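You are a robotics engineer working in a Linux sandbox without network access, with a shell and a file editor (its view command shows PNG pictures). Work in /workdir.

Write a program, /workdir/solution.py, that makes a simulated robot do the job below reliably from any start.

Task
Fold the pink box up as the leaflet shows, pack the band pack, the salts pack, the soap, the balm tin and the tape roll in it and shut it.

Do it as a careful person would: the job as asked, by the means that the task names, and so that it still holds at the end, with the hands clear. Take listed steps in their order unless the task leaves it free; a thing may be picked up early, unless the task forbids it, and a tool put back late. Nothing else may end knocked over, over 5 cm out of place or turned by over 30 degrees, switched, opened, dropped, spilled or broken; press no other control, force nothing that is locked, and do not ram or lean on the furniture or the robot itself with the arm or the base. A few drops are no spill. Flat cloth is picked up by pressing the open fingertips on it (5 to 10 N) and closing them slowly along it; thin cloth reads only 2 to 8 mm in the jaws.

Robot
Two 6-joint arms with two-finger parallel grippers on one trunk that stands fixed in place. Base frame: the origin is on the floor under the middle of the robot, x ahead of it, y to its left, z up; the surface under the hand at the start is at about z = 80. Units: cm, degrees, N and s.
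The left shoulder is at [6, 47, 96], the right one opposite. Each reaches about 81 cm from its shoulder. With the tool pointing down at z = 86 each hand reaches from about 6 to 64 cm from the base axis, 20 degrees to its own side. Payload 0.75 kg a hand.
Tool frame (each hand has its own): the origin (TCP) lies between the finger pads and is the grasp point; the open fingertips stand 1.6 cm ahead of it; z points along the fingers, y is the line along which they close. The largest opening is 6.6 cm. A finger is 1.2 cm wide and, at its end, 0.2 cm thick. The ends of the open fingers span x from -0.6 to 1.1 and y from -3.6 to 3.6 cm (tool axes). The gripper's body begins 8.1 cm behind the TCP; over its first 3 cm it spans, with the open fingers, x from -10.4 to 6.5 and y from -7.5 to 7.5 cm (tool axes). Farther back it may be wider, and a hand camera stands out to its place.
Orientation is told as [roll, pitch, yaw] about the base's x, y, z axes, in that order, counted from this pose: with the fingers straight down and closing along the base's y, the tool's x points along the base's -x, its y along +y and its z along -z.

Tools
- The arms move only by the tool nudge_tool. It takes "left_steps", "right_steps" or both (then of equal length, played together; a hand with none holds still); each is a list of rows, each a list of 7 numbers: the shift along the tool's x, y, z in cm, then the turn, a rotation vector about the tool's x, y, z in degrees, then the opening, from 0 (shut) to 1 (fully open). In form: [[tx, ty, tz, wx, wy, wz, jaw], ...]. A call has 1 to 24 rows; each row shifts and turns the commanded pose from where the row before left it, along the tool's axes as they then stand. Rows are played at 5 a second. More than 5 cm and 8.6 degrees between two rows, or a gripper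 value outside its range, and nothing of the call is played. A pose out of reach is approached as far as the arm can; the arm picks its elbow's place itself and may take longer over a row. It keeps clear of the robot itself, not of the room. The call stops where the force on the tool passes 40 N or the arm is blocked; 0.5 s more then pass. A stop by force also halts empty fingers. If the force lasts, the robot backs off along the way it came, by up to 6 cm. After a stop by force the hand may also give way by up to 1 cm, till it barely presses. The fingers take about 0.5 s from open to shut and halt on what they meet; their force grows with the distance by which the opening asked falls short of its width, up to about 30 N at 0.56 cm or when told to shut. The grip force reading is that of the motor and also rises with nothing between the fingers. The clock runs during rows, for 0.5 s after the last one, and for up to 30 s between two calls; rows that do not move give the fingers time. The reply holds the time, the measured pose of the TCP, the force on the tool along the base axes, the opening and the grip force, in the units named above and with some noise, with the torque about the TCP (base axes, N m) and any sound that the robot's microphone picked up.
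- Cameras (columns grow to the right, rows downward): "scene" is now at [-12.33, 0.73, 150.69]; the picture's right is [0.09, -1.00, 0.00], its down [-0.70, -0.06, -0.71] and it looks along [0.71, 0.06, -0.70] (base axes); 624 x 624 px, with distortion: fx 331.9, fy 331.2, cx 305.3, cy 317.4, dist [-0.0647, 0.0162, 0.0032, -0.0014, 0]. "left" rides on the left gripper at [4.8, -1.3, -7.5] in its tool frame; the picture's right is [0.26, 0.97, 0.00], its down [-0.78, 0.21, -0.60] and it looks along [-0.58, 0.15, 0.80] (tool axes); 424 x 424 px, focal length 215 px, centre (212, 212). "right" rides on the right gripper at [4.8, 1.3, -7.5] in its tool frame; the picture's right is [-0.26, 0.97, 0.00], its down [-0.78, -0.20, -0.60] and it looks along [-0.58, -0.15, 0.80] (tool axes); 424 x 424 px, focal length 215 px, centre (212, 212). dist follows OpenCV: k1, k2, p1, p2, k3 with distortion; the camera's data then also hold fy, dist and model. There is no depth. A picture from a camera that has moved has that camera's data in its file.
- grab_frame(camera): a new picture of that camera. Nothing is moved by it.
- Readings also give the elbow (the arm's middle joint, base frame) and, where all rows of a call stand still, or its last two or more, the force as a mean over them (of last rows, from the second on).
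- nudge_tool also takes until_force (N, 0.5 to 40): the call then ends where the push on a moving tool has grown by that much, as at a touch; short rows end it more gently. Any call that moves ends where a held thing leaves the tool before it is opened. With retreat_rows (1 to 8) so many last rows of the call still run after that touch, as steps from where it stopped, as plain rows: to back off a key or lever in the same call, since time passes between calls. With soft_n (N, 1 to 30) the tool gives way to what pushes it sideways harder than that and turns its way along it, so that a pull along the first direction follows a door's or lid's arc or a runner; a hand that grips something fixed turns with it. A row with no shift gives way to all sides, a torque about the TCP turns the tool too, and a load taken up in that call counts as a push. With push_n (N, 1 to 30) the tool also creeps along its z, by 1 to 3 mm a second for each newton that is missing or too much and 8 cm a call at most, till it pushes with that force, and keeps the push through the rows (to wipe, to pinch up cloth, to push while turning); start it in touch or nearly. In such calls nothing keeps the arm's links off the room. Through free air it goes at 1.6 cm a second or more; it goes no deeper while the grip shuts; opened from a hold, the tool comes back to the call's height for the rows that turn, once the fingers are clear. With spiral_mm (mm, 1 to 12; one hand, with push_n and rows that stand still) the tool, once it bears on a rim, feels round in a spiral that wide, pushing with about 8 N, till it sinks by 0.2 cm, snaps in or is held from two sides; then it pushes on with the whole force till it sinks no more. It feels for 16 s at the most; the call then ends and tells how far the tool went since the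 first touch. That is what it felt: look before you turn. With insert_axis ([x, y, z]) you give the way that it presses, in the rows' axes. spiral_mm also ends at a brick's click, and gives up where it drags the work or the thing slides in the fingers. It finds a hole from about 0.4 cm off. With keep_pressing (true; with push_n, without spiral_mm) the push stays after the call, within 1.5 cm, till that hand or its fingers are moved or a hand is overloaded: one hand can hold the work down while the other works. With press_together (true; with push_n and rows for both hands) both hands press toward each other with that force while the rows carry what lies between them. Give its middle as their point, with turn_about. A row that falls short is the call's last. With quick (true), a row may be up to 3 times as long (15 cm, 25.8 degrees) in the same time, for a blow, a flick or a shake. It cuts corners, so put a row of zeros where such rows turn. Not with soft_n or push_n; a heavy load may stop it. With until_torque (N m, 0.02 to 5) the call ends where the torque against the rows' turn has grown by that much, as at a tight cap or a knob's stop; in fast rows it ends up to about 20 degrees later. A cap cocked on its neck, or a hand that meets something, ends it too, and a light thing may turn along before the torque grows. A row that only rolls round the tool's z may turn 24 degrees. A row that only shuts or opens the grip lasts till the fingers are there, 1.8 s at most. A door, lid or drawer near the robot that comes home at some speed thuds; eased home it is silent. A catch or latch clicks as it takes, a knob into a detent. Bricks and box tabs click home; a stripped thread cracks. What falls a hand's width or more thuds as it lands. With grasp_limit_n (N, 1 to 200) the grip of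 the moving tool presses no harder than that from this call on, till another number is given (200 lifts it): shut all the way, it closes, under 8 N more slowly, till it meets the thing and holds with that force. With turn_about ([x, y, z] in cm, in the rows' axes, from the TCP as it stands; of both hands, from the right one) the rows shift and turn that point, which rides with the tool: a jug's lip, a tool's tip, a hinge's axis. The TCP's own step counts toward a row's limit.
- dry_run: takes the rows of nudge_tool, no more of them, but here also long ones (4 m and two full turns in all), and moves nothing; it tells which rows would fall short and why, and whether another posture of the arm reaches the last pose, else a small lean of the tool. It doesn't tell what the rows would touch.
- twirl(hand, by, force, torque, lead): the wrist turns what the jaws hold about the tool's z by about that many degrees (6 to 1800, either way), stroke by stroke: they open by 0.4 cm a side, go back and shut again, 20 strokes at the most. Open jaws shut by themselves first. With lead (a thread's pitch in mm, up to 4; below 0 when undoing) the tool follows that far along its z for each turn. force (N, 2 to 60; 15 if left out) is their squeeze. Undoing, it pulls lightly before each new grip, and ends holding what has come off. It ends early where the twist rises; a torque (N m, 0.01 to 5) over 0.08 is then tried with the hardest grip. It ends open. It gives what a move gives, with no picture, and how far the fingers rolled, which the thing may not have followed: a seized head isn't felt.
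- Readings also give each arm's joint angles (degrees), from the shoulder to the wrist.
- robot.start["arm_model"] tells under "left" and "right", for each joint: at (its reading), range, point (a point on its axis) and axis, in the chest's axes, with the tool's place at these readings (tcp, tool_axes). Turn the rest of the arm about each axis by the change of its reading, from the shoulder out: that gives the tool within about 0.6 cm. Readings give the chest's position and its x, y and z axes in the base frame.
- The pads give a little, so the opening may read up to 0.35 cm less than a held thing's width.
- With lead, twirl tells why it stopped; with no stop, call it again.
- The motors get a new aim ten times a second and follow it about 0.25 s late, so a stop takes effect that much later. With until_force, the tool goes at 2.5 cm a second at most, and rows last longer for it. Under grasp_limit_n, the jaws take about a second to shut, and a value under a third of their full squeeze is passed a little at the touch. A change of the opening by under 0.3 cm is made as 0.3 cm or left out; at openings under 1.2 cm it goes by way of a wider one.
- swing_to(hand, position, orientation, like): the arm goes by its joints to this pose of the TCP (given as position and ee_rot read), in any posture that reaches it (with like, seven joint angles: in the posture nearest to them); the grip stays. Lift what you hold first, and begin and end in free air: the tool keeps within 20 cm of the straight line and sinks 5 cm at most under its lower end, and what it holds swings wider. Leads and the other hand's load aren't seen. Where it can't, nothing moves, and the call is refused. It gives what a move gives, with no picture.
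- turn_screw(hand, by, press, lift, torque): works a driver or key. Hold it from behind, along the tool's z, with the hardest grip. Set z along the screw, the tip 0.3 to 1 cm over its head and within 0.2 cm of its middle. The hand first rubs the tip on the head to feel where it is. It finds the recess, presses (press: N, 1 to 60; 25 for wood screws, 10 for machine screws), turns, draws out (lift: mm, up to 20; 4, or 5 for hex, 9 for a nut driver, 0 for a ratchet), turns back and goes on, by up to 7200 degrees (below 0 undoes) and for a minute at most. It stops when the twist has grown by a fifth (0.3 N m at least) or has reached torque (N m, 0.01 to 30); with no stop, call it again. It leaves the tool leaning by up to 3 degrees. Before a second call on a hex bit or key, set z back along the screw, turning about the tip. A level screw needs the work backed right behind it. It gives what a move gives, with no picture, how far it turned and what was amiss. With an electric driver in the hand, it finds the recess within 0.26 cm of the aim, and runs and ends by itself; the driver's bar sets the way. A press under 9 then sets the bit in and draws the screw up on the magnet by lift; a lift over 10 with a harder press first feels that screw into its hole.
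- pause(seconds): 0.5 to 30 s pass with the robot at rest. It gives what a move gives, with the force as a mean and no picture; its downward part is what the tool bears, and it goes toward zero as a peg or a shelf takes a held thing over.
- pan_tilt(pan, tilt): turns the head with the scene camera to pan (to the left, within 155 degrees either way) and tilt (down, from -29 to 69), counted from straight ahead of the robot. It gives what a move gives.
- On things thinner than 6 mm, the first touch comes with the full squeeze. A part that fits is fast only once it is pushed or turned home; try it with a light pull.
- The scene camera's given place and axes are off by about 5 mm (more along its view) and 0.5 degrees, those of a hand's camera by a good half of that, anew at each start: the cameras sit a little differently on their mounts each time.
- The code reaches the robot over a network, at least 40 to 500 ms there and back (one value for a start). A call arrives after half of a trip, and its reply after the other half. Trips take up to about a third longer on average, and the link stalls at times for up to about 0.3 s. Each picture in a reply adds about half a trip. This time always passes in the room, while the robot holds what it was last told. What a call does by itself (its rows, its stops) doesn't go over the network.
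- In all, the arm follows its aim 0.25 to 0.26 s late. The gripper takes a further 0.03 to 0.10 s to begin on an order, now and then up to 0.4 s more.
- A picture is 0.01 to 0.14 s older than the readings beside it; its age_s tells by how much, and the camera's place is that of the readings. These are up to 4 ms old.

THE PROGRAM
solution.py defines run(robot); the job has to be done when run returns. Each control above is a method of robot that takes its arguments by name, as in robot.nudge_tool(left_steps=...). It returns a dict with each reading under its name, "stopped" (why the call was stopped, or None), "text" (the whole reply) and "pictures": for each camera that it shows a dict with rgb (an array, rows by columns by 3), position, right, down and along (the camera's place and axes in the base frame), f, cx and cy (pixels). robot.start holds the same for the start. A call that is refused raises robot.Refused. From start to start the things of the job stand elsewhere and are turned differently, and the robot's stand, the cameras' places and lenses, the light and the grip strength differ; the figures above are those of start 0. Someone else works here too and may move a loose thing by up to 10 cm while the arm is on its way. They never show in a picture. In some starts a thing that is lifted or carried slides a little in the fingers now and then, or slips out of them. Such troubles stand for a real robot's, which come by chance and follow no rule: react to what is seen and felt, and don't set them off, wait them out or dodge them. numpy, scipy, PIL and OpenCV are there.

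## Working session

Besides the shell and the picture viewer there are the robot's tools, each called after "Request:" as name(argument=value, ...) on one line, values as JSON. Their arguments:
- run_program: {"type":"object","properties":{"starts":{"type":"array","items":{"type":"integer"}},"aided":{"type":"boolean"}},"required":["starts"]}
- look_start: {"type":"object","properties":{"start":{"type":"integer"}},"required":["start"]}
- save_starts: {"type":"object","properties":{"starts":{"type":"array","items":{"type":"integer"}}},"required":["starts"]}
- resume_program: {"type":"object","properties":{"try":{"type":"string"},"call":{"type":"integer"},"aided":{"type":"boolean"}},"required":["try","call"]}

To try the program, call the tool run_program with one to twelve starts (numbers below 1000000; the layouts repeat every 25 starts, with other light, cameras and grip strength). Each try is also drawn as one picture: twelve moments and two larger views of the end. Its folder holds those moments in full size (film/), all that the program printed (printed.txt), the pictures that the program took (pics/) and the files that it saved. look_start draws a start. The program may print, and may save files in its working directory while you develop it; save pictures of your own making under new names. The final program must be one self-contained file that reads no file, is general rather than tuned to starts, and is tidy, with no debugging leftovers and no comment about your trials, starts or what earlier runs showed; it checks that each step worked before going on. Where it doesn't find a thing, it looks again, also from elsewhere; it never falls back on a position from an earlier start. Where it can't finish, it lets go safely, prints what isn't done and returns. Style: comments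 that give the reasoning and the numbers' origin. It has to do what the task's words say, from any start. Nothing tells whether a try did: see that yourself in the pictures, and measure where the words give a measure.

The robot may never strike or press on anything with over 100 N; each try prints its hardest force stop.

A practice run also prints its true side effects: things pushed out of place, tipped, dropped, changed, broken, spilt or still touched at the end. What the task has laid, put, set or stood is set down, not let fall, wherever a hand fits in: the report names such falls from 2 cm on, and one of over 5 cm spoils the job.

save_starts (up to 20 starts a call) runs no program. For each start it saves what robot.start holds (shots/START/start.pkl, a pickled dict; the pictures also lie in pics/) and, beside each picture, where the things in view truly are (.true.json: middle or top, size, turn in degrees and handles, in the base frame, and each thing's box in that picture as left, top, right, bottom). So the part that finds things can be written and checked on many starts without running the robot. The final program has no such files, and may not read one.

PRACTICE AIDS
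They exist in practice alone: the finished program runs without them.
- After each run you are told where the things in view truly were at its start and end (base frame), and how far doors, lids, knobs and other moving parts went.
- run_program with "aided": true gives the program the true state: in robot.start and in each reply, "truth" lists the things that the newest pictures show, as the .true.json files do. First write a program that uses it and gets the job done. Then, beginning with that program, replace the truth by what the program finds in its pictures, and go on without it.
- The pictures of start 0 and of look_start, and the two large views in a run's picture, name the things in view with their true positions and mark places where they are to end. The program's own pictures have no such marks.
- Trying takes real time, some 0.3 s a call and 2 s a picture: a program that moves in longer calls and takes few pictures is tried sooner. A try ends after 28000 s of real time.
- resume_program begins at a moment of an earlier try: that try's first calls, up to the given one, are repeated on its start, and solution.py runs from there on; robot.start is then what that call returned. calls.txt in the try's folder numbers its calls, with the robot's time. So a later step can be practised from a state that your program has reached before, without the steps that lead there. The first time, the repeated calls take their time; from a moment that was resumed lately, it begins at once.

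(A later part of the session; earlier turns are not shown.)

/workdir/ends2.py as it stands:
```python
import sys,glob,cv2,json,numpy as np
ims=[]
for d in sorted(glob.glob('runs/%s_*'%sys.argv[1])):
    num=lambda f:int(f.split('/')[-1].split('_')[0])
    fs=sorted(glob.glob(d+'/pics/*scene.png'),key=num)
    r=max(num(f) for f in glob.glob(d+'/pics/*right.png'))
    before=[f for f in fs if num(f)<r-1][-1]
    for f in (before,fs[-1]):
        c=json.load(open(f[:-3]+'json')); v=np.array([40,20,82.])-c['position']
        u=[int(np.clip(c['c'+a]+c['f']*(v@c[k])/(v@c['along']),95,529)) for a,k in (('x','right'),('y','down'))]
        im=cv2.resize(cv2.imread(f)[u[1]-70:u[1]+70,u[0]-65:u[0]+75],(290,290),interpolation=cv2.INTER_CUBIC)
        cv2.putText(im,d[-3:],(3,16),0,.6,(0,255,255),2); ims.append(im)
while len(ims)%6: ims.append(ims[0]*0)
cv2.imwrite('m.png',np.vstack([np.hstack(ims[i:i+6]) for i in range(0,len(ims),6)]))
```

Request:
run_program(starts=[562,563,564,565,566,567,568,569,570,571,572,573])

```text
start 562: the program ran to its end; ended at 1462 s after 787 calls; force stops 1, the hardest at 45 N; side effects: none; picture: runs/131_start562/film.png
truly, at the start (base frame, cm): pink box middle [37.5, 15.6, 80.1], turned -12.0 degrees; band pack middle [43.4, -15.1, 81.5], turned -88.0 degrees; pink box inside top [37.5, 15.8, 80.3], turned -12.0 degrees; salts pack middle [36.0, -14.8, 81.6], turned -95.0 degrees; soap middle [28.7, -14.8, 81.3], turned -89.0 degrees; balm tin middle [39.7, -24.9, 81.3], turned -91.0 degrees; tape roll middle [31.2, -24.8, 81.6], turned -91.0 degrees; pink box left front ear middle [22.0, 7.9, 80.1], turned to -0.0 degrees (shut 90.0, open 0.0); pink box front wall middle [35.3, 5.2, 80.1], turned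 to -0.0 degrees (shut 90.0, open 0.0); pink box wall top middle [34.7, 2.5, 80.1], turned to -0.0 degrees (shut 90.0, open 0.0); pink box inner wall middle [34.2, -0.2, 80.1], turned to -0.0 degrees (shut 90.0, open 0.0); pink box left side middle [24.2, 18.4, 80.1], turned to 0.0 degrees (shut 90.0, open 0.0); dark goods tray middle [35.8, -19.6, 80.5], turned -91.0 degrees; pink box right front ear middle [48.6, 2.3, 80.1], turned to -0.0 degrees (shut 90.0, open 0.0); pink box left back ear middle [26.4, 28.8, 80.1], turned to 0.0 degrees (shut 90.0, open 0.0); pink box back wall middle [39.7, 26.0, 80.1], turned to -0.0 degrees (shut 90.0, open 0.0)
truly, at the end (base frame, cm): pink box inside top [40.3, 20.0, 80.3], turned 2.0 degrees; pink box back wall middle [40.1, 28.1, 82.6], turned to 87.6 degrees (shut 90.0, open 0.0); pink box lid middle [40.3, 20.5, 84.7], turned to 94.8 degrees (shut 90.0, open 0.0); pink box left side middle [29.2, 19.5, 82.6], turned to 91.5 degrees (shut 90.0, open 0.0); pink box wall top middle [40.5, 12.0, 85.0], turned to 94.9 degrees (shut 90.0, open 0.0); pink box right side middle [51.5, 20.1, 82.6], turned to 89.8 degrees (shut 90.0, open 0.0); pink box lid flap middle [40.5, 12.8, 82.4], turned to 84.9 degrees (shut 90.0, open 0.0); pink box inner wall middle [40.5, 12.3, 82.6], turned to 84.3 degrees (shut 90.0, open 0.0); pink box front wall middle [40.5, 11.6, 82.6], turned to 89.4 degrees (shut 90.0, open 0.0); dark goods tray middle [36.0, -19.9, 80.5], turned -90.0 degrees; clear key middle [53.1, -28.5, 85.9], slid to -0.0 (shut 0.0, open 0.2); start key middle [53.1, -24.5, 85.9], slid to -0.0 (shut 0.0, open 0.2); strap ring middle [49.7, -34.5, 80.2], turned 0.0 degrees; hold timer middle [52.5, -24.5, 82.9], turned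 -90.0 degrees; add key middle [53.1, -20.5, 85.9], slid to -0.0 (shut 0.0, open 0.2); middle bench drawer middle [45.0, 15.0, 66.8], slid to 0.0 (shut 0.0, open 36.0)
truly, parts that move: pink box left front ear turns from 90 (shut) to 0 (open) degrees: -0 at the start, -41.2 to 150.5 on the way, 89.6 at the end; pink box front wall turns from 90 (shut) to 0 (open) degrees: -0 at the start, -0.1 to 90.9 on the way, 89.4 at the end; pink box wall top turns from 90 (shut) to 0 (open) degrees: -0 at the start, -0 to 145.8 on the way, 94.9 at the end; pink box inner wall turns from 90 (shut) to 0 (open) degrees: -0 at the start, -1.3 to 109.2 on the way, 84.3 at the end; pink box left side turns from 90 (shut) to 0 (open) degrees: 0 at the start, 0 to 149.8 on the way, 91.5 at the end; pink box right front ear turns from 90 (shut) to 0 (open) degrees: -0 at the start, -19.5 to 130 on the way, 89.6 at the end; pink box left back ear turns from 90 (shut) to 0 (open) degrees: 0 at the start, -41.1 to 168.3 on the way, 90.1 at the end; pink box back wall turns from 90 (shut) to 0 (open) degrees: -0 at the start, -1.3 to 90.7 on the way, 87.6 at the end
Trying to fold in the near ears: the box has crept away.
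The box is folded, packed and shut.

start 563: the program ran to its end; ended at 1372 s after 764 calls; force stops 1, the hardest at 40 N; side effects: none; picture: runs/131_start563/film.png
truly, at the start (base frame, cm): pink box middle [41.4, 32.0, 80.1], turned 8.0 degrees; band pack middle [48.5, 0.6, 81.5], turned -87.0 degrees; pink box inside top [41.3, 32.2, 80.3], turned 8.0 degrees; salts pack middle [41.1, 0.8, 81.6], turned -94.0 degrees; soap middle [33.8, 0.7, 81.3], turned -88.0 degrees; balm tin middle [45.0, -9.2, 81.3], turned -90.0 degrees; tape roll middle [36.5, -9.2, 81.6], turned -90.0 degrees; dark goods tray middle [41.0, -4.0, 80.5], turned -90.0 degrees; pink box front wall middle [42.8, 21.5, 80.1], turned to -0.0 degrees (shut 90.0, open 0.0); pink box wall top middle [43.2, 18.7, 80.1], turned to -0.0 degrees (shut 90.0, open 0.0); pink box right side middle [54.9, 33.8, 80.1], turned to 0.0 degrees (shut 90.0, open 0.0); pink box back wall middle [39.9, 42.5, 80.1], turned to -0.0 degrees (shut 90.0, open 0.0); pink box inner wall middle [43.5, 16.0, 80.1], turned to -0.0 degrees (shut 90.0, open 0.0); pink box right front ear middle [56.3, 23.2, 80.1], turned to -0.0 degrees (shut 90.0, open 0.0); pink box left side middle [27.9, 30.2, 80.1], turned to 0.0 degrees (shut 90.0, open 0.0); add key middle [58.1, -5.5, 85.9], slid to -0.0 (shut 0.0, open 0.2)
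truly, at the end (base frame, cm): pink box inside top [39.9, 21.0, 80.3], turned 0.0 degrees; pink box back wall middle [39.9, 29.1, 82.6], turned to 87.6 degrees (shut 90.0, open 0.0); pink box lid middle [39.9, 21.6, 84.8], turned to 94.4 degrees (shut 90.0, open 0.0); pink box left side middle [28.8, 20.8, 82.6], turned to 90.3 degrees (shut 90.0, open 0.0); pink box wall top middle [40.0, 13.0, 85.0], turned to 94.9 degrees (shut 90.0, open 0.0); pink box right side middle [51.1, 20.9, 82.6], turned to 89.8 degrees (shut 90.0, open 0.0); pink box lid flap middle [40.0, 13.8, 82.5], turned to 85.3 degrees (shut 90.0, open 0.0); pink box inner wall middle [40.0, 13.4, 82.6], turned to 84.3 degrees (shut 90.0, open 0.0); pink box front wall middle [40.0, 12.7, 82.6], turned to 89.5 degrees (shut 90.0, open 0.0); middle bench drawer middle [50.0, 30.0, 66.8], slid to 0.0 (shut 0.0, open 36.0); strap ring middle [54.7, -19.5, 80.2], turned 0.0 degrees; dark goods tray middle [41.2, -4.2, 80.5], turned -90.0 degrees; clear key middle [58.1, -13.5, 85.9], slid to -0.0 (shut 0.0, open 0.2); start key middle [58.1, -9.5, 85.9], slid to -0.0 (shut 0.0, open 0.2); add key middle [58.1, -5.5, 85.9], slid to -0.0 (shut 0.0, open 0.2); hold timer middle [57.5, -9.5, 82.9], turned -90.0 degrees
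truly, parts that move: pink box front wall turns from 90 (shut) to 0 (open) degrees: -0 at the start, -0.1 to 90.5 on the way, 89.5 at the end; pink box wall top turns from 90 (shut) to 0 (open) degrees: -0 at the start, -0 to 140.7 on the way, 94.9 at the end; pink box right side turns from 90 (shut) to 0 (open) degrees: 0 at the start, 0 to 154.1 on the way, 89.8 at the end; pink box back wall turns from 90 (shut) to 0 (open) degrees: -0 at the start, -1.1 to 90.5 on the way, 87.6 at the end; pink box inner wall turns from 90 (shut) to 0 (open) degrees: -0 at the start, -1.3 to 108.9 on the way, 84.3 at the end; pink box right front ear turns from 90 (shut) to 0 (open) degrees: -0 at the start, -56.9 to 145.2 on the way, 86.2 at the end; pink box left side turns from 90 (shut) to 0 (open) degrees: 0 at the start, 0 to 149.3 on the way, 90.3 at the end; add key slides from 0 (shut) to 2 (open) mm: -0 at the start, -0 to -0 on the way, -0 at the end
Trying to fold up the near side: the box has crept away.
Trying to fold in the far ears: the box has crept away.
Trying to fold in the near ears: the box has crept away.
The box is folded, packed and shut.

start 564: the program ran to its end; ended at 1577 s after 819 calls; force stops 1, the hardest at 46 N; side effects: none; picture: runs/131_start564/film.png
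truly, at the start (base frame, cm): pink box middle [48.3, 23.1, 80.1], turned -30.0 degrees; band pack middle [52.2, -5.7, 81.5], turned -87.0 degrees; pink box inside top [48.3, 23.2, 80.3], turned -30.0 degrees; salts pack middle [44.8, -5.5, 81.6], turned -94.0 degrees; soap middle [37.5, -5.5, 81.3], turned -88.0 degrees; balm tin middle [48.7, -15.5, 81.3], turned -90.0 degrees; tape roll middle [40.2, -15.4, 81.6], turned -90.0 degrees; pink box left front ear middle [31.1, 20.6, 80.1], turned to -0.0 degrees (shut 90.0, open 0.0); dark goods tray middle [44.7, -10.3, 80.5], turned -90.0 degrees; pink box inner wall middle [40.2, 9.1, 80.1], turned to -0.0 degrees (shut 90.0, open 0.0); pink box wall top middle [41.5, 11.5, 80.1], turned to -0.0 degrees (shut 90.0, open 0.0); pink box front wall middle [42.9, 13.9, 80.1], turned to -0.0 degrees (shut 90.0, open 0.0); pink box left side middle [36.5, 29.9, 80.1], turned to 0.0 degrees (shut 90.0, open 0.0); start key middle [63.1, -14.5, 85.9], slid to -0.0 (shut 0.0, open 0.2); clear key middle [63.1, -18.5, 85.9], slid to -0.0 (shut 0.0, open 0.2); add key middle [63.1, -10.5, 85.9], slid to -0.0 (shut 0.0, open 0.2)
truly, at the end (base frame, cm): pink box inside top [40.9, 21.0, 80.3], turned 0.0 degrees; pink box back wall middle [41.0, 29.1, 82.6], turned to 87.6 degrees (shut 90.0, open 0.0); pink box lid middle [40.9, 21.5, 84.8], turned to 94.1 degrees (shut 90.0, open 0.0); pink box left side middle [29.8, 20.9, 82.6], turned to 91.5 degrees (shut 90.0, open 0.0); pink box wall top middle [40.9, 13.0, 85.0], turned to 94.9 degrees (shut 90.0, open 0.0); pink box right side middle [52.1, 20.7, 82.6], turned to 89.8 degrees (shut 90.0, open 0.0); pink box lid flap middle [40.9, 13.8, 82.6], turned to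 85.6 degrees (shut 90.0, open 0.0); pink box inner wall middle [40.9, 13.3, 82.6], turned to 84.3 degrees (shut 90.0, open 0.0); pink box front wall middle [40.8, 12.6, 82.6], turned to 89.4 degrees (shut 90.0, open 0.0); middle bench drawer middle [55.0, 25.0, 66.8], slid to 0.0 (shut 0.0, open 36.0); dark goods tray middle [44.7, -10.2, 80.5], turned -90.0 degrees; strap ring middle [59.7, -24.5, 80.2], turned 0.0 degrees; clear key middle [63.1, -18.5, 85.9], slid to -0.0 (shut 0.0, open 0.2); start key middle [63.1, -14.5, 85.9], slid to -0.0 (shut 0.0, open 0.2)
truly, parts that move: pink box left front ear turns from 90 (shut) to 0 (open) degrees: -0 at the start, -27.9 to 145.8 on the way, 89.6 at the end; pink box inner wall turns from 90 (shut) to 0 (open) degrees: -0 at the start, -1.3 to 108.5 on the way, 84.3 at the end; pink box wall top turns from 90 (shut) to 0 (open) degrees: -0 at the start, -0 to 143 on the way, 94.9 at the end; pink box front wall turns from 90 (shut) to 0 (open) degrees: -0 at the start, -0.3 to 90.7 on the way, 89.4 at the end; pink box left side turns from 90 (shut) to 0 (open) degrees: 0 at the start, 0 to 146.7 on the way, 91.5 at the end; start key slides from 0 (shut) to 2 (open) mm: -0 at the start, -0 to -0 on the way, -0 at the end; clear key slides from 0 (shut) to 2 (open) mm: -0 at the start, -0 to -0 on the way, -0 at the end; add key slides from 0 (shut) to 2 (open) mm: -0 at the start, -0 to -0 on the way, -0 at the end
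Trying to fold in the near ears: the box has crept away.
The box is folded, packed and shut.

start 565: the program ran to its end; ended at 1423 s after 711 calls; force stops 0; side effects: none; picture: runs/131_start565/film.png
truly, at the start (base frame, cm): pink box middle [45.1, 36.5, 80.1], turned -1.0 degrees; band pack middle [52.2, 6.0, 81.5], turned -85.0 degrees; pink box inside top [45.1, 36.7, 80.3], turned -1.0 degrees; salts pack middle [44.8, 6.0, 81.6], turned -92.0 degrees; soap middle [37.5, 5.7, 81.3], turned -86.0 degrees; balm tin middle [49.0, -3.9, 81.3], turned -88.0 degrees; tape roll middle [40.5, -4.1, 81.6], turned -88.0 degrees; dark goods tray middle [44.8, 1.2, 80.5], turned -88.0 degrees; pink box left side middle [31.5, 36.8, 80.1], turned to -0.0 degrees (shut 90.0, open 0.0); pink box left front ear middle [31.3, 26.1, 80.1], turned to -0.0 degrees (shut 90.0, open 0.0); pink box front wall middle [44.9, 25.9, 80.1], turned to -0.0 degrees (shut 90.0, open 0.0); start key middle [63.1, -4.5, 85.9], slid to -0.0 (shut 0.0, open 0.2); pink box left back ear middle [31.8, 47.4, 80.1], turned to 0.0 degrees (shut 90.0, open 0.0); clear key middle [63.1, -8.5, 85.9], slid to -0.0 (shut 0.0, open 0.2); add key middle [63.1, -0.5, 85.9], slid to -0.0 (shut 0.0, open 0.2); pink box back wall middle [45.4, 47.1, 80.1], turned to -0.0 degrees (shut 90.0, open 0.0)
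truly, at the end (base frame, cm): pink box inside top [40.2, 27.2, 80.3], turned 0.0 degrees; pink box back wall middle [40.2, 35.3, 82.6], turned to 87.6 degrees (shut 90.0, open 0.0); pink box lid middle [40.2, 27.8, 84.8], turned to 94.0 degrees (shut 90.0, open 0.0); pink box left side middle [29.1, 27.1, 82.6], turned to 91.5 degrees (shut 90.0, open 0.0); pink box wall top middle [40.2, 19.2, 85.0], turned to 94.9 degrees (shut 90.0, open 0.0); pink box right side middle [51.4, 27.0, 82.6], turned to 89.8 degrees (shut 90.0, open 0.0); pink box lid flap middle [40.2, 20.1, 82.6], turned to 85.8 degrees (shut 90.0, open 0.0); pink box inner wall middle [40.2, 19.6, 82.6], turned to 84.3 degrees (shut 90.0, open 0.0); pink box front wall middle [40.2, 18.9, 82.6], turned to 89.4 degrees (shut 90.0, open 0.0); middle bench drawer middle [55.0, 35.0, 66.8], slid to 0.0 (shut 0.0, open 36.0); dark goods tray middle [45.0, 1.0, 80.5], turned -89.0 degrees; strap ring middle [59.7, -14.5, 80.2], turned 0.0 degrees
truly, parts that move: pink box left side turns from 90 (shut) to 0 (open) degrees: -0 at the start, -0 to 146.8 on the way, 91.5 at the end; pink box left front ear turns from 90 (shut) to 0 (open) degrees: -0 at the start, -28.3 to 144.6 on the way, 89.6 at the end; pink box front wall turns from 90 (shut) to 0 (open) degrees: -0 at the start, -0.4 to 94.4 on the way, 89.4 at the end; start key slides from 0 (shut) to 2 (open) mm: -0 at the start, -0 to -0 on the way, -0 at the end; pink box left back ear turns from 90 (shut) to 0 (open) degrees: 0 at the start, -28.2 to 166.5 on the way, 90.8 at the end; clear key slides from 0 (shut) to 2 (open) mm: -0 at the start, -0 to -0 on the way, -0 at the end; add key slides from 0 (shut) to 2 (open) mm: -0 at the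 start, -0 to -0 on the way, -0 at the end; pink box back wall turns from 90 (shut) to 0 (open) degrees: -0 at the start, -1.1 to 90.7 on the way, 87.6 at the end
The box is folded, packed and shut.

start 566: the program ran to its end; ended at 1570 s after 854 calls; force stops 0; side effects: none; picture: runs/131_start566/film.png
truly, at the start (base frame, cm): pink box middle [49.6, 24.3, 80.1], turned -3.0 degrees; band pack middle [48.5, -4.4, 81.5], turned -87.0 degrees; pink box inside top [49.6, 24.5, 80.3], turned -3.0 degrees; salts pack middle [41.1, -4.2, 81.6], turned -94.0 degrees; soap middle [33.8, -4.3, 81.3], turned -88.0 degrees; balm tin middle [45.0, -14.2, 81.3], turned -90.0 degrees; tape roll middle [36.5, -14.2, 81.6], turned -90.0 degrees; pink box left front ear middle [35.4, 14.3, 80.1], turned to -0.0 degrees (shut 90.0, open 0.0); dark goods tray middle [41.0, -9.0, 80.5], turned -90.0 degrees; pink box left side middle [36.0, 25.0, 80.1], turned to 0.0 degrees (shut 90.0, open 0.0); pink box front wall middle [49.0, 13.7, 80.1], turned to -0.0 degrees (shut 90.0, open 0.0); pink box wall top middle [48.9, 10.9, 80.1], turned to -0.0 degrees (shut 90.0, open 0.0); pink box inner wall middle [48.7, 8.2, 80.1], turned to -0.0 degrees (shut 90.0, open 0.0); start key middle [58.1, -14.5, 85.9], slid to -0.0 (shut 0.0, open 0.2); add key middle [58.1, -10.5, 85.9], slid to -0.0 (shut 0.0, open 0.2); clear key middle [58.1, -18.5, 85.9], slid to -0.0 (shut 0.0, open 0.2)
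truly, at the end (base frame, cm): pink box inside top [39.2, 21.3, 80.3], turned -1.0 degrees; pink box back wall middle [39.2, 29.4, 82.6], turned to 87.6 degrees (shut 90.0, open 0.0); pink box lid middle [39.2, 21.8, 84.7], turned to 94.8 degrees (shut 90.0, open 0.0); pink box left side middle [28.0, 21.2, 82.6], turned to 89.9 degrees (shut 90.0, open 0.0); pink box wall top middle [39.1, 13.3, 85.0], turned to 94.9 degrees (shut 90.0, open 0.0); pink box right side middle [50.3, 21.0, 82.6], turned to 89.8 degrees (shut 90.0, open 0.0); pink box lid flap middle [39.1, 14.1, 82.4], turned to 84.8 degrees (shut 90.0, open 0.0); pink box inner wall middle [39.1, 13.6, 82.6], turned to 84.2 degrees (shut 90.0, open 0.0); pink box front wall middle [39.1, 12.9, 82.6], turned to 89.4 degrees (shut 90.0, open 0.0); middle bench drawer middle [50.0, 25.0, 66.8], slid to 0.0 (shut 0.0, open 36.0); strap ring middle [54.7, -24.5, 80.2], turned 0.0 degrees; clear key middle [58.1, -18.5, 85.9], slid to -0.0 (shut 0.0, open 0.2); dark goods tray middle [40.6, -9.0, 80.5], turned -90.0 degrees; start key middle [58.1, -14.5, 85.9], slid to -0.0 (shut 0.0, open 0.2); hold timer middle [57.5, -14.5, 82.9], turned -90.0 degrees; add key middle [58.1, -10.5, 85.9], slid to -0.0 (shut 0.0, open 0.2)
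truly, parts that move: pink box left front ear turns from 90 (shut) to 0 (open) degrees: -0 at the start, -54.3 to 147.1 on the way, 89.6 at the end; pink box left side turns from 90 (shut) to 0 (open) degrees: 0 at the start, 0 to 153.3 on the way, 89.9 at the end; pink box front wall turns from 90 (shut) to 0 (open) degrees: -0 at the start, -0.3 to 90.8 on the way, 89.4 at the end; pink box wall top turns from 90 (shut) to 0 (open) degrees: -0 at the start, -0 to 154.4 on the way, 94.9 at the end; pink box inner wall turns from 90 (shut) to 0 (open) degrees: -0 at the start, -3.1 to 108.7 on the way, 84.2 at the end; start key slides from 0 (shut) to 2 (open) mm: -0 at the start, -0 to -0 on the way, -0 at the end; add key slides from 0 (shut) to 2 (open) mm: -0 at the start, -0 to -0 on the way, -0 at the end; clear key slides from 0 (shut) to 2 (open) mm: -0 at the start, -0 to -0 on the way, -0 at the end
Trying to fold up the far side: the box has crept away.
The box is folded, packed and shut.

start 567: the program ran to its end; ended at 1561 s after 827 calls; force stops 4, the hardest at 51 N; side effects: none; picture: runs/131_start567/film.png
truly, at the start (base frame, cm): pink box middle [43.5, 21.1, 80.1], turned 21.0 degrees; band pack middle [48.0, -9.2, 81.5], turned -89.0 degrees; pink box inside top [43.4, 21.3, 80.3], turned 21.0 degrees; salts pack middle [40.6, -8.7, 81.6], turned -96.0 degrees; soap middle [33.3, -8.5, 81.3], turned -90.0 degrees; balm tin middle [44.1, -18.8, 81.3], turned -92.0 degrees; tape roll middle [35.6, -18.5, 81.6], turned -92.0 degrees; pink box left side middle [30.8, 16.2, 80.1], turned to 0.0 degrees (shut 90.0, open 0.0); pink box left front ear middle [34.6, 6.2, 80.1], turned to -0.0 degrees (shut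 90.0, open 0.0); pink box left back ear middle [27.0, 26.1, 80.1], turned to 0.0 degrees (shut 90.0, open 0.0); pink box front wall middle [47.3, 11.2, 80.1], turned to -0.0 degrees (shut 90.0, open 0.0); pink box wall top middle [48.3, 8.6, 80.1], turned to -0.0 degrees (shut 90.0, open 0.0); pink box inner wall middle [49.3, 6.0, 80.1], turned to -0.0 degrees (shut 90.0, open 0.0); pink box back wall middle [39.7, 31.0, 80.1], turned to -0.0 degrees (shut 90.0, open 0.0); dark goods tray middle [40.3, -13.5, 80.5], turned -92.0 degrees; pink box left lid wing middle [24.2, 36.2, 80.1], turned to 0.0 degrees (shut 90.0, open 0.0)
truly, at the end (base frame, cm): pink box inside top [41.3, 20.7, 80.3], turned 0.0 degrees; pink box back wall middle [41.3, 28.8, 82.6], turned to 88.0 degrees (shut 90.0, open 0.0); pink box lid middle [41.3, 21.2, 84.7], turned to 94.4 degrees (shut 90.0, open 0.0); pink box left side middle [30.2, 20.6, 82.6], turned to 91.0 degrees (shut 90.0, open 0.0); pink box wall top middle [41.3, 12.7, 85.0], turned to 91.5 degrees (shut 90.0, open 0.0); pink box right side middle [52.5, 20.5, 82.6], turned to 89.8 degrees (shut 90.0, open 0.0); pink box lid flap middle [41.3, 13.5, 82.4], turned to 85.4 degrees (shut 90.0, open 0.0); pink box inner wall middle [41.3, 13.1, 82.6], turned to 87.6 degrees (shut 90.0, open 0.0); pink box front wall middle [41.3, 12.4, 82.6], turned to 89.4 degrees (shut 90.0, open 0.0); dark goods tray middle [40.3, -13.5, 80.5], turned -92.0 degrees; middle bench drawer middle [50.0, 20.0, 66.8], slid to 0.0 (shut 0.0, open 36.0); strap ring middle [54.7, -29.5, 80.2], turned 0.0 degrees; clear key middle [58.1, -23.5, 85.9], slid to -0.0 (shut 0.0, open 0.2); start key middle [58.1, -19.5, 85.9], slid to -0.0 (shut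 0.0, open 0.2); hold timer middle [57.5, -19.5, 82.9], turned -90.0 degrees; add key middle [58.1, -15.5, 85.9], slid to -0.0 (shut 0.0, open 0.2)
truly, parts that move: pink box left side turns from 90 (shut) to 0 (open) degrees: 0 at the start, 0 to 151.5 on the way, 91 at the end; pink box left front ear turns from 90 (shut) to 0 (open) degrees: -0 at the start, -47.9 to 145.5 on the way, 89.6 at the end; pink box left back ear turns from 90 (shut) to 0 (open) degrees: 0 at the start, -47.8 to 166.6 on the way, 94.5 at the end; pink box front wall turns from 90 (shut) to 0 (open) degrees: -0 at the start, -0.1 to 90.8 on the way, 89.4 at the end; pink box wall top turns from 90 (shut) to 0 (open) degrees: -0 at the start, -0 to 157.8 on the way, 91.5 at the end; pink box inner wall turns from 90 (shut) to 0 (open) degrees: -0 at the start, -1.2 to 107.6 on the way, 87.6 at the end; pink box back wall turns from 90 (shut) to 0 (open) degrees: -0 at the start, -1 to 90.7 on the way, 88 at the end; pink box left lid wing turns from 90 (shut) to 0 (open) degrees: 0 at the start, -0.1 to 165.7 on the way, 97.3 at the end
Trying to fold in the near ears: the box has crept away.
The box is folded, packed and shut.

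start 568: the program ran to its end; ended at 1396 s after 805 calls; force stops 1, the hardest at 40 N; side effects: none; picture: runs/131_start568/film.png
truly, at the start (base frame, cm): pink box middle [45.0, 18.4, 80.1], turned 6.0 degrees; band pack middle [34.2, -12.8, 81.5], turned 10.0 degrees; pink box inside top [45.0, 18.5, 80.3], turned 6.0 degrees; salts pack middle [34.9, -20.2, 81.6], turned 3.0 degrees; soap middle [35.9, -27.4, 81.3], turned 9.0 degrees; balm tin middle [44.4, -15.1, 81.3], turned 7.0 degrees; tape roll middle [45.4, -23.5, 81.6], turned 7.0 degrees; dark goods tray middle [39.7, -19.7, 80.5], turned 7.0 degrees; pink box left front ear middle [32.6, 6.3, 80.1], turned to -0.0 degrees (shut 90.0, open 0.0); pink box left side middle [31.5, 17.0, 80.1], turned to 0.0 degrees (shut 90.0, open 0.0); pink box front wall middle [46.1, 7.8, 80.1], turned to -0.0 degrees (shut 90.0, open 0.0); pink box wall top middle [46.3, 5.0, 80.1], turned to -0.0 degrees (shut 90.0, open 0.0); pink box inner wall middle [46.6, 2.3, 80.1], turned to -0.0 degrees (shut 90.0, open 0.0); start key middle [58.1, -19.5, 85.9], slid to -0.0 (shut 0.0, open 0.2); add key middle [58.1, -15.5, 85.9], slid to -0.0 (shut 0.0, open 0.2); clear key middle [58.1, -23.5, 85.9], slid to -0.0 (shut 0.0, open 0.2)
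truly, at the end (base frame, cm): pink box inside top [40.4, 20.8, 80.3], turned 1.0 degrees; pink box back wall middle [40.2, 28.9, 82.6], turned to 87.6 degrees (shut 90.0, open 0.0); pink box lid middle [40.4, 21.4, 84.7], turned to 94.8 degrees (shut 90.0, open 0.0); pink box left side middle [29.3, 20.4, 82.6], turned to 90.3 degrees (shut 90.0, open 0.0); pink box wall top middle [40.6, 12.8, 85.0], turned to 94.9 degrees (shut 90.0, open 0.0); pink box right side middle [51.6, 20.9, 82.6], turned to 89.8 degrees (shut 90.0, open 0.0); pink box lid flap middle [40.6, 13.6, 82.4], turned to 84.8 degrees (shut 90.0, open 0.0); pink box inner wall middle [40.6, 13.2, 82.6], turned to 84.3 degrees (shut 90.0, open 0.0); pink box front wall middle [40.6, 12.5, 82.6], turned to 89.5 degrees (shut 90.0, open 0.0); dark goods tray middle [39.7, -19.7, 80.5], turned 7.0 degrees; clear key middle [58.1, -23.5, 85.9], slid to -0.0 (shut 0.0, open 0.2); middle bench drawer middle [50.0, 20.0, 66.8], slid to 0.0 (shut 0.0, open 36.0); strap ring middle [54.7, -29.5, 80.2], turned 0.0 degrees; start key middle [58.1, -19.5, 85.9], slid to -0.0 (shut 0.0, open 0.2); hold timer middle [57.5, -19.5, 82.9], turned -90.0 degrees; add key middle [58.1, -15.5, 85.9], slid to -0.0 (shut 0.0, open 0.2)
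truly, parts that move: pink box left front ear turns from 90 (shut) to 0 (open) degrees: -0 at the start, -27.9 to 147.8 on the way, 89.6 at the end; pink box left side turns from 90 (shut) to 0 (open) degrees: 0 at the start, 0 to 146.6 on the way, 90.3 at the end; pink box front wall turns from 90 (shut) to 0 (open) degrees: -0 at the start, -0.3 to 90.6 on the way, 89.5 at the end; pink box wall top turns from 90 (shut) to 0 (open) degrees: -0 at the start, -0 to 140.8 on the way, 94.9 at the end; pink box inner wall turns from 90 (shut) to 0 (open) degrees: -0 at the start, -1.1 to 109.6 on the way, 84.3 at the end; start key slides from 0 (shut) to 2 (open) mm: -0 at the start, -0 to -0 on the way, -0 at the end; add key slides from 0 (shut) to 2 (open) mm: -0 at the start, -0 to -0 on the way, -0 at the end; clear key slides from 0 (shut) to 2 (open) mm: -0 at the start, -0 to -0 on the way, -0 at the end
Trying to fold in the near ears: the box has crept away.
The box is folded, packed and shut.

start 569: the program ran to its end; ended at 1439 s after 704 calls; force stops 0; side effects: none; picture: runs/131_start569/film.png
truly, at the start (base frame, cm): pink box middle [45.1, 25.2, 80.1], turned 14.0 degrees; band pack middle [43.5, -4.4, 81.5], turned -87.0 degrees; pink box inside top [45.0, 25.4, 80.3], turned 14.0 degrees; salts pack middle [36.1, -4.2, 81.6], turned -94.0 degrees; soap middle [28.8, -4.3, 81.3], turned -88.0 degrees; balm tin middle [40.0, -14.2, 81.3], turned -90.0 degrees; tape roll middle [31.5, -14.2, 81.6], turned -90.0 degrees; dark goods tray middle [36.0, -9.0, 80.5], turned -90.0 degrees; pink box left front ear middle [34.4, 11.6, 80.1], turned to -0.0 degrees (shut 90.0, open 0.0); pink box left side middle [31.8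, 22.0, 80.1], turned to 0.0 degrees (shut 90.0, open 0.0); add key middle [53.1, -10.5, 85.9], slid to -0.0 (shut 0.0, open 0.2); start key middle [53.1, -14.5, 85.9], slid to -0.0 (shut 0.0, open 0.2); pink box front wall middle [47.6, 14.9, 80.1], turned to -0.0 degrees (shut 90.0, open 0.0); pink box left back ear middle [29.3, 32.3, 80.1], turned to 0.0 degrees (shut 90.0, open 0.0); pink box wall top middle [48.3, 12.2, 80.1], turned to -0.0 degrees (shut 90.0, open 0.0); clear key middle [53.1, -18.5, 85.9], slid to -0.0 (shut 0.0, open 0.2)
truly, at the end (base frame, cm): pink box inside top [39.7, 21.1, 80.3], turned 2.0 degrees; pink box back wall middle [39.5, 29.2, 82.6], turned to 87.6 degrees (shut 90.0, open 0.0); pink box lid middle [39.7, 21.6, 84.7], turned to 94.7 degrees (shut 90.0, open 0.0); pink box left side middle [28.6, 20.6, 82.6], turned to 90.4 degrees (shut 90.0, open 0.0); pink box right side middle [50.9, 21.2, 82.6], turned to 89.8 degrees (shut 90.0, open 0.0); pink box wall top middle [39.9, 13.1, 85.0], turned to 94.9 degrees (shut 90.0, open 0.0); pink box lid flap middle [39.9, 13.9, 82.4], turned to 85.0 degrees (shut 90.0, open 0.0); pink box inner wall middle [39.9, 13.4, 82.6], turned to 84.3 degrees (shut 90.0, open 0.0); pink box front wall middle [40.0, 12.7, 82.6], turned to 89.5 degrees (shut 90.0, open 0.0); middle bench drawer middle [45.0, 25.0, 66.8], slid to 0.0 (shut 0.0, open 36.0); strap ring middle [49.7, -24.5, 80.2], turned 0.0 degrees; clear key middle [53.1, -18.5, 85.9], slid to -0.0 (shut 0.0, open 0.2); start key middle [53.1, -14.5, 85.9], slid to -0.0 (shut 0.0, open 0.2); dark goods tray middle [36.1, -9.1, 80.5], turned -90.0 degrees; hold timer middle [52.5, -14.5, 82.9], turned -90.0 degrees; add key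 middle [53.1, -10.5, 85.9], slid to -0.0 (shut 0.0, open 0.2)
truly, parts that move: pink box left front ear turns from 90 (shut) to 0 (open) degrees: -0 at the start, -46.7 to 151.3 on the way, 89.6 at the end; pink box left side turns from 90 (shut) to 0 (open) degrees: 0 at the start, 0 to 151.2 on the way, 90.4 at the end; add key slides from 0 (shut) to 2 (open) mm: -0 at the start, -0 to -0 on the way, -0 at the end; start key slides from 0 (shut) to 2 (open) mm: -0 at the start, -0 to -0 on the way, -0 at the end; pink box front wall turns from 90 (shut) to 0 (open) degrees: -0 at the start, -0.4 to 90.5 on the way, 89.5 at the end; pink box left back ear turns from 90 (shut) to 0 (open) degrees: 0 at the start, -46.6 to 161.7 on the way, 89.5 at the end; pink box wall top turns from 90 (shut) to 0 (open) degrees: -0 at the start, -0 to 131.7 on the way, 94.9 at the end; clear key slides from 0 (shut) to 2 (open) mm: -0 at the start, -0 to -0 on the way, -0 at the end
The box is folded, packed and shut.

start 570: the program ran to its end; ended at 1210 s after 660 calls; force stops 0; side effects: none; picture: runs/131_start570/film.png
truly, at the start (base frame, cm): pink box middle [50.5, 35.1, 80.1], turned 5.0 degrees; band pack middle [52.7, 6.0, 81.5], turned -89.0 degrees; pink box inside top [50.5, 35.3, 80.3], turned 5.0 degrees; salts pack middle [45.3, 6.6, 81.6], turned -96.0 degrees; soap middle [38.0, 6.8, 81.3], turned -90.0 degrees; balm tin middle [48.8, -3.6, 81.3], turned -92.0 degrees; tape roll middle [40.3, -3.2, 81.6], turned -92.0 degrees; dark goods tray middle [45.0, 1.8, 80.5], turned -92.0 degrees; start key middle [63.1, -4.5, 85.9], slid to -0.0 (shut 0.0, open 0.2); clear key middle [63.1, -8.5, 85.9], slid to -0.0 (shut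 0.0, open 0.2); add key middle [63.1, -0.5, 85.9], slid to -0.0 (shut 0.0, open 0.2); pink box left side middle [36.9, 33.9, 80.1], turned to 0.0 degrees (shut 90.0, open 0.0); pink box left front ear middle [37.9, 23.2, 80.1], turned to -0.0 degrees (shut 90.0, open 0.0); hold timer middle [62.5, -4.5, 82.9], turned -90.0 degrees; strap ring middle [59.7, -14.5, 80.2], turned 0.0 degrees; pink box left back ear middle [36.0, 44.4, 80.1], turned to 0.0 degrees (shut 90.0, open 0.0)
truly, at the end (base frame, cm): pink box inside top [40.2, 24.4, 80.3], turned 0.0 degrees; pink box back wall middle [40.2, 32.5, 82.6], turned to 87.6 degrees (shut 90.0, open 0.0); pink box lid middle [40.2, 25.0, 84.7], turned to 94.9 degrees (shut 90.0, open 0.0); pink box left side middle [29.1, 24.3, 82.6], turned to 91.5 degrees (shut 90.0, open 0.0); pink box wall top middle [40.2, 16.4, 85.0], turned to 94.9 degrees (shut 90.0, open 0.0); pink box right side middle [51.4, 24.3, 82.6], turned to 89.8 degrees (shut 90.0, open 0.0); pink box lid flap middle [40.2, 17.2, 82.4], turned to 84.8 degrees (shut 90.0, open 0.0); pink box inner wall middle [40.2, 16.8, 82.6], turned to 84.3 degrees (shut 90.0, open 0.0); pink box front wall middle [40.2, 16.1, 82.6], turned to 89.4 degrees (shut 90.0, open 0.0); middle bench drawer middle [55.0, 35.0, 66.8], slid to 0.0 (shut 0.0, open 36.0); dark goods tray middle [45.0, 1.7, 80.5], turned -92.0 degrees
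truly, parts that move: start key slides from 0 (shut) to 2 (open) mm: -0 at the start, -0 to -0 on the way, -0 at the end; clear key slides from 0 (shut) to 2 (open) mm: -0 at the start, -0 to -0 on the way, -0 at the end; add key slides from 0 (shut) to 2 (open) mm: -0 at the start, -0 to -0 on the way, -0 at the end; pink box left side turns from 90 (shut) to 0 (open) degrees: 0 at the start, 0 to 151.4 on the way, 91.5 at the end; pink box left front ear turns from 90 (shut) to 0 (open) degrees: -0 at the start, -47.4 to 149 on the way, 89.6 at the end; pink box left back ear turns from 90 (shut) to 0 (open) degrees: 0 at the start, -47.4 to 166.1 on the way, 89.5 at the end; pink box front wall turns from 90 (shut) to 0 (open) degrees: -0 at the start, -0.2 to 90.5 on the way, 89.4 at the end; pink box wall top turns from 90 (shut) to 0 (open) degrees: -0 at the start, -0 to 145.4 on the way, 94.9 at the end
Trying to fold in the near ears: the box has crept away.
The box is folded, packed and shut.

start 571: the program ran to its end; ended at 1693 s after 850 calls; force stops 0; side effects: none; picture: runs/131_start571/film.png
truly, at the start (base frame, cm): pink box middle [49.8, 25.8, 80.1], turned 36.0 degrees; band pack middle [53.5, -4.4, 81.5], turned -87.0 degrees; pink box inside top [49.7, 26.0, 80.3], turned 36.0 degrees; salts pack middle [46.1, -4.2, 81.6], turned -94.0 degrees; soap middle [38.8, -4.3, 81.3], turned -88.0 degrees; balm tin middle [50.0, -14.2, 81.3], turned -90.0 degrees; tape roll middle [41.5, -14.2, 81.6], turned -90.0 degrees; pink box left back ear middle [32.6, 26.4, 80.1], turned to 0.0 degrees (shut 90.0, open 0.0); dark goods tray middle [46.0, -9.0, 80.5], turned -90.0 degrees; pink box left side middle [38.8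, 17.8, 80.1], turned to 0.0 degrees (shut 90.0, open 0.0); pink box left lid wing middle [27.2, 35.4, 80.1], turned to 0.0 degrees (shut 90.0, open 0.0); pink box back wall middle [43.5, 34.4, 80.1], turned to -0.0 degrees (shut 90.0, open 0.0); pink box left front ear middle [45.1, 9.1, 80.1], turned to -0.0 degrees (shut 90.0, open 0.0); pink box lid middle [37.6, 42.6, 80.1], turned to -0.0 degrees (shut 90.0, open 0.0); pink box front wall middle [56.0, 17.2, 80.1], turned to -0.0 degrees (shut 90.0, open 0.0); add key middle [63.1, -10.5, 85.9], slid to -0.0 (shut 0.0, open 0.2)
truly, at the end (base frame, cm): pink box inside top [40.9, 22.4, 80.3], turned 1.0 degrees; pink box back wall middle [40.7, 30.5, 82.6], turned to 87.7 degrees (shut 90.0, open 0.0); pink box lid middle [40.9, 22.9, 84.7], turned to 94.7 degrees (shut 90.0, open 0.0); pink box left side middle [29.8, 22.0, 82.6], turned to 91.5 degrees (shut 90.0, open 0.0); pink box wall top middle [41.1, 14.4, 85.0], turned to 91.0 degrees (shut 90.0, open 0.0); pink box right side middle [52.1, 22.5, 82.6], turned to 89.7 degrees (shut 90.0, open 0.0); pink box lid flap middle [41.1, 15.2, 82.4], turned to 85.0 degrees (shut 90.0, open 0.0); pink box inner wall middle [41.1, 14.8, 82.6], turned to 88.2 degrees (shut 90.0, open 0.0); pink box front wall middle [41.1, 14.1, 82.6], turned to 89.4 degrees (shut 90.0, open 0.0); middle bench drawer middle [55.0, 25.0, 66.8], slid to 0.0 (shut 0.0, open 36.0); dark goods tray middle [45.9, -8.9, 80.5], turned -90.0 degrees; strap ring middle [59.7, -24.5, 80.2], turned 0.0 degrees; clear key middle [63.1, -18.5, 85.9], slid to -0.0 (shut 0.0, open 0.2); start key middle [63.1, -14.5, 85.9], slid to -0.0 (shut 0.0, open 0.2); hold timer middle [62.5, -14.5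, 82.9], turned -90.0 degrees
truly, parts that move: pink box left back ear turns from 90 (shut) to 0 (open) degrees: 0 at the start, -47 to 168.2 on the way, 92 at the end; pink box left side turns from 90 (shut) to 0 (open) degrees: 0 at the start, 0 to 151.3 on the way, 91.5 at the end; pink box left lid wing turns from 90 (shut) to 0 (open) degrees: 0 at the start, -0.8 to 169.7 on the way, 99.3 at the end; pink box back wall turns from 90 (shut) to 0 (open) degrees: -0 at the start, -0.8 to 90.7 on the way, 87.7 at the end; pink box left front ear turns from 90 (shut) to 0 (open) degrees: -0 at the start, -47 to 150.9 on the way, 89.6 at the end; pink box lid turns from 90 (shut) to 0 (open) degrees: -0 at the start, -2.4 to 94.7 on the way, 94.7 at the end; pink box front wall turns from 90 (shut) to 0 (open) degrees: -0 at the start, -4.3 to 90.5 on the way, 89.4 at the end; add key slides from 0 (shut) to 2 (open) mm: -0 at the start, -0 to -0 on the way, -0 at the end
Trying to fold in the near ears: the box has crept away.
Trying to crease the front wall's top: the box has crept away.
The box is folded, packed and shut.

start 572: the program ran to its end; ended at 1472 s after 792 calls; force stops 3, the hardest at 50 N; side effects: none; picture: runs/131_start572/film.png
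truly, at the start (base frame, cm): pink box middle [40.1, 24.0, 80.1], turned 11.0 degrees; band pack middle [43.1, -4.3, 81.5], turned -89.0 degrees; pink box inside top [40.1, 24.2, 80.3], turned 11.0 degrees; salts pack middle [35.7, -3.9, 81.6], turned -96.0 degrees; soap middle [28.4, -3.7, 81.3], turned -90.0 degrees; balm tin middle [39.3, -14.0, 81.3], turned -92.0 degrees; tape roll middle [30.8, -13.7, 81.6], turned -92.0 degrees; dark goods tray middle [35.5, -8.6, 80.5], turned -92.0 degrees; add key middle [53.1, -10.5, 85.9], slid to -0.0 (shut 0.0, open 0.2); start key middle [53.1, -14.5, 85.9], slid to -0.0 (shut 0.0, open 0.2); clear key middle [53.1, -18.5, 85.9], slid to -0.0 (shut 0.0, open 0.2); hold timer middle [52.5, -14.5, 82.9], turned -90.0 degrees; pink box left front ear middle [28.8, 10.8, 80.1], turned to -0.0 degrees (shut 90.0, open 0.0); pink box inner wall middle [43.2, 8.2, 80.1], turned to -0.0 degrees (shut 90.0, open 0.0); pink box left side middle [26.7, 21.4, 80.1], turned to 0.0 degrees (shut 90.0, open 0.0); pink box front wall middle [42.1, 13.6, 80.1], turned to -0.0 degrees (shut 90.0, open 0.0)
truly, at the end (base frame, cm): pink box inside top [40.2, 21.5, 80.3], turned 1.0 degrees; pink box back wall middle [40.0, 29.6, 82.6], turned to 87.6 degrees (shut 90.0, open 0.0); pink box lid middle [40.2, 22.0, 84.7], turned to 94.8 degrees (shut 90.0, open 0.0); pink box left side middle [29.1, 21.0, 82.6], turned to 90.4 degrees (shut 90.0, open 0.0); pink box wall top middle [40.4, 13.5, 85.0], turned to 94.9 degrees (shut 90.0, open 0.0); pink box right side middle [51.4, 21.6, 82.6], turned to 89.8 degrees (shut 90.0, open 0.0); pink box lid flap middle [40.4, 14.3, 82.4], turned to 84.9 degrees (shut 90.0, open 0.0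); pink box inner wall middle [40.4, 13.8, 82.6], turned to 84.3 degrees (shut 90.0, open 0.0); pink box front wall middle [40.4, 13.1, 82.6], turned to 89.5 degrees (shut 90.0, open 0.0); middle bench drawer middle [45.0, 25.0, 66.8], slid to 0.0 (shut 0.0, open 36.0); strap ring middle [49.7, -24.5, 80.2], turned 0.0 degrees; clear key middle [53.1, -18.5, 85.9], slid to -0.0 (shut 0.0, open 0.2); start key middle [53.1, -14.5, 85.9], slid to -0.0 (shut 0.0, open 0.2); dark goods tray middle [35.5, -8.7, 80.5], turned -92.0 degrees; hold timer middle [52.5, -14.5, 82.9], turned -90.0 degrees; add key middle [53.1, -10.5, 85.9], slid to -0.0 (shut 0.0, open 0.2)
truly, parts that move: add key slides from 0 (shut) to 2 (open) mm: -0 at the start, -0 to -0 on the way, -0 at the end; start key slides from 0 (shut) to 2 (open) mm: -0 at the start, -0 to -0 on the way, -0 at the end; clear key slides from 0 (shut) to 2 (open) mm: -0 at the start, -0 to -0 on the way, -0 at the end; pink box left front ear turns from 90 (shut) to 0 (open) degrees: -0 at the start, -49.1 to 148.6 on the way, 89.6 at the end; pink box inner wall turns from 90 (shut) to 0 (open) degrees: -0 at the start, -1.2 to 106.1 on the way, 84.3 at the end; pink box left side turns from 90 (shut) to 0 (open) degrees: 0 at the start, 0 to 151.8 on the way, 90.4 at the end; pink box front wall turns from 90 (shut) to 0 (open) degrees: -0 at the start, -0.5 to 90.7 on the way, 89.5 at the end; pink box wall top turns from 90 (shut) to 0 (open) degrees: -0 at the start, -0 to 146.4 on the way, 94.9 at the end
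Trying to fold in the near ears: the box has crept away.
The box is folded, packed and shut.

start 573: the program ran to its end; ended at 1518 s after 859 calls; force stops 0; side effects: none; picture: runs/131_start573/film.png
truly, at the start (base frame, cm): pink box middle [41.4, 20.3, 80.1], turned -2.0 degrees; band pack middle [38.8, -27.5, 81.5], turned -176.0 degrees; pink box inside top [41.4, 20.5, 80.3], turned -2.0 degrees; salts pack middle [38.9, -20.1, 81.6], turned 177.0 degrees; soap middle [38.6, -12.8, 81.3], turned -177.0 degrees; balm tin middle [28.9, -24.3, 81.3], turned -179.0 degrees; tape roll middle [28.7, -15.8, 81.6], turned -179.0 degrees; pink box wall top middle [40.9, 6.9, 80.1], turned to -0.0 degrees (shut 90.0, open 0.0); pink box front wall middle [41.0, 9.7, 80.1], turned to -0.0 degrees (shut 90.0, open 0.0); pink box left front ear middle [27.4, 10.0, 80.1], turned to -0.0 degrees (shut 90.0, open 0.0); pink box inner wall middle [40.9, 4.2, 80.1], turned to -0.0 degrees (shut 90.0, open 0.0); pink box left side middle [27.8, 20.7, 80.1], turned to 0.0 degrees (shut 90.0, open 0.0); dark goods tray middle [34.1, -20.2, 80.5], turned -179.0 degrees; pink box right front ear middle [54.6, 9.1, 80.1], turned to -0.0 degrees (shut 90.0, open 0.0); start key middle [53.1, -14.5, 85.9], slid to -0.0 (shut 0.0, open 0.2); clear key middle [53.1, -18.5, 85.9], slid to -0.0 (shut 0.0, open 0.2)
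truly, at the end (base frame, cm): pink box inside top [39.6, 21.8, 80.3], turned -2.0 degrees; pink box back wall middle [39.9, 29.9, 82.6], turned to 87.6 degrees (shut 90.0, open 0.0); pink box lid middle [39.6, 22.4, 84.9], turned to 93.9 degrees (shut 90.0, open 0.0); pink box left side middle [28.5, 22.1, 82.6], turned to 90.6 degrees (shut 90.0, open 0.0); pink box wall top middle [39.3, 13.8, 85.0], turned to 94.9 degrees (shut 90.0, open 0.0); pink box right side middle [50.8, 21.2, 82.6], turned to 89.8 degrees (shut 90.0, open 0.0); pink box lid flap middle [39.4, 14.6, 82.6], turned to 85.8 degrees (shut 90.0, open 0.0); pink box inner wall middle [39.3, 14.2, 82.6], turned to 84.2 degrees (shut 90.0, open 0.0); pink box front wall middle [39.3, 13.5, 82.6], turned to 89.4 degrees (shut 90.0, open 0.0); dark goods tray middle [34.1, -20.2, 80.5], turned -179.0 degrees; middle bench drawer middle [45.0, 25.0, 66.8], slid to 0.0 (shut 0.0, open 36.0); strap ring middle [49.7, -24.5, 80.2], turned 0.0 degrees; clear key middle [53.1, -18.5, 85.9], slid to -0.0 (shut 0.0, open 0.2); start key middle [53.1, -14.5, 85.9], slid to -0.0 (shut 0.0, open 0.2); hold timer middle [52.5, -14.5, 82.9], turned -90.0 degrees; add key middle [53.1, -10.5, 85.9], slid to -0.0 (shut 0.0, open 0.2)
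truly, parts that move: pink box wall top turns from 90 (shut) to 0 (open) degrees: -0 at the start, -0 to 146.2 on the way, 94.9 at the end; pink box front wall turns from 90 (shut) to 0 (open) degrees: -0 at the start, -0.3 to 90 on the way, 89.4 at the end; pink box left front ear turns from 90 (shut) to 0 (open) degrees: -0 at the start, -42 to 148.2 on the way, 89.6 at the end; pink box inner wall turns from 90 (shut) to 0 (open) degrees: -0 at the start, -1.3 to 107.2 on the way, 84.2 at the end; pink box left side turns from 90 (shut) to 0 (open) degrees: 0 at the start, 0 to 150 on the way, 90.6 at the end; pink box right front ear turns from 90 (shut) to 0 (open) degrees: -0 at the start, -50.5 to 142.3 on the way, 89.6 at the end; start key slides from 0 (shut) to 2 (open) mm: -0 at the start, -0 to -0 on the way, -0 at the end; clear key slides from 0 (shut) to 2 (open) mm: -0 at the start, -0 to -0 on the way, -0 at the end
Trying to fold up the far side: the box has crept away.
The box is folded, packed and shut.
```

```bash
cd /workdir; python3 ends2.py 131; cmp solution.py final_v3.py && cmp solution.py runs/131_start573/solution.py && echo same; echo "crept: $(grep -l 'crept' runs/13[01]_*/printed.txt | wc -l)"; cat runs/13[01]_*/printed.txt | sort | uniq -c
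```

```text
same
crept: 19
     24 The box is folded, packed and shut.
      1 Trying to crease the front wall's top: the box has crept away.
      3 Trying to fold in the far ears: the box has crept away.
     16 Trying to fold in the near ears: the box has crept away.
      4 Trying to fold up the far side: the box has crept away.
      1 Trying to fold up the flap: the box has crept away.
      1 Trying to fold up the near side: the box has crept away.
      1 Trying to fold up the near wing: the wing- panel would not fold.
      1 Trying to pack the goods: the salts pack slipped out.
```

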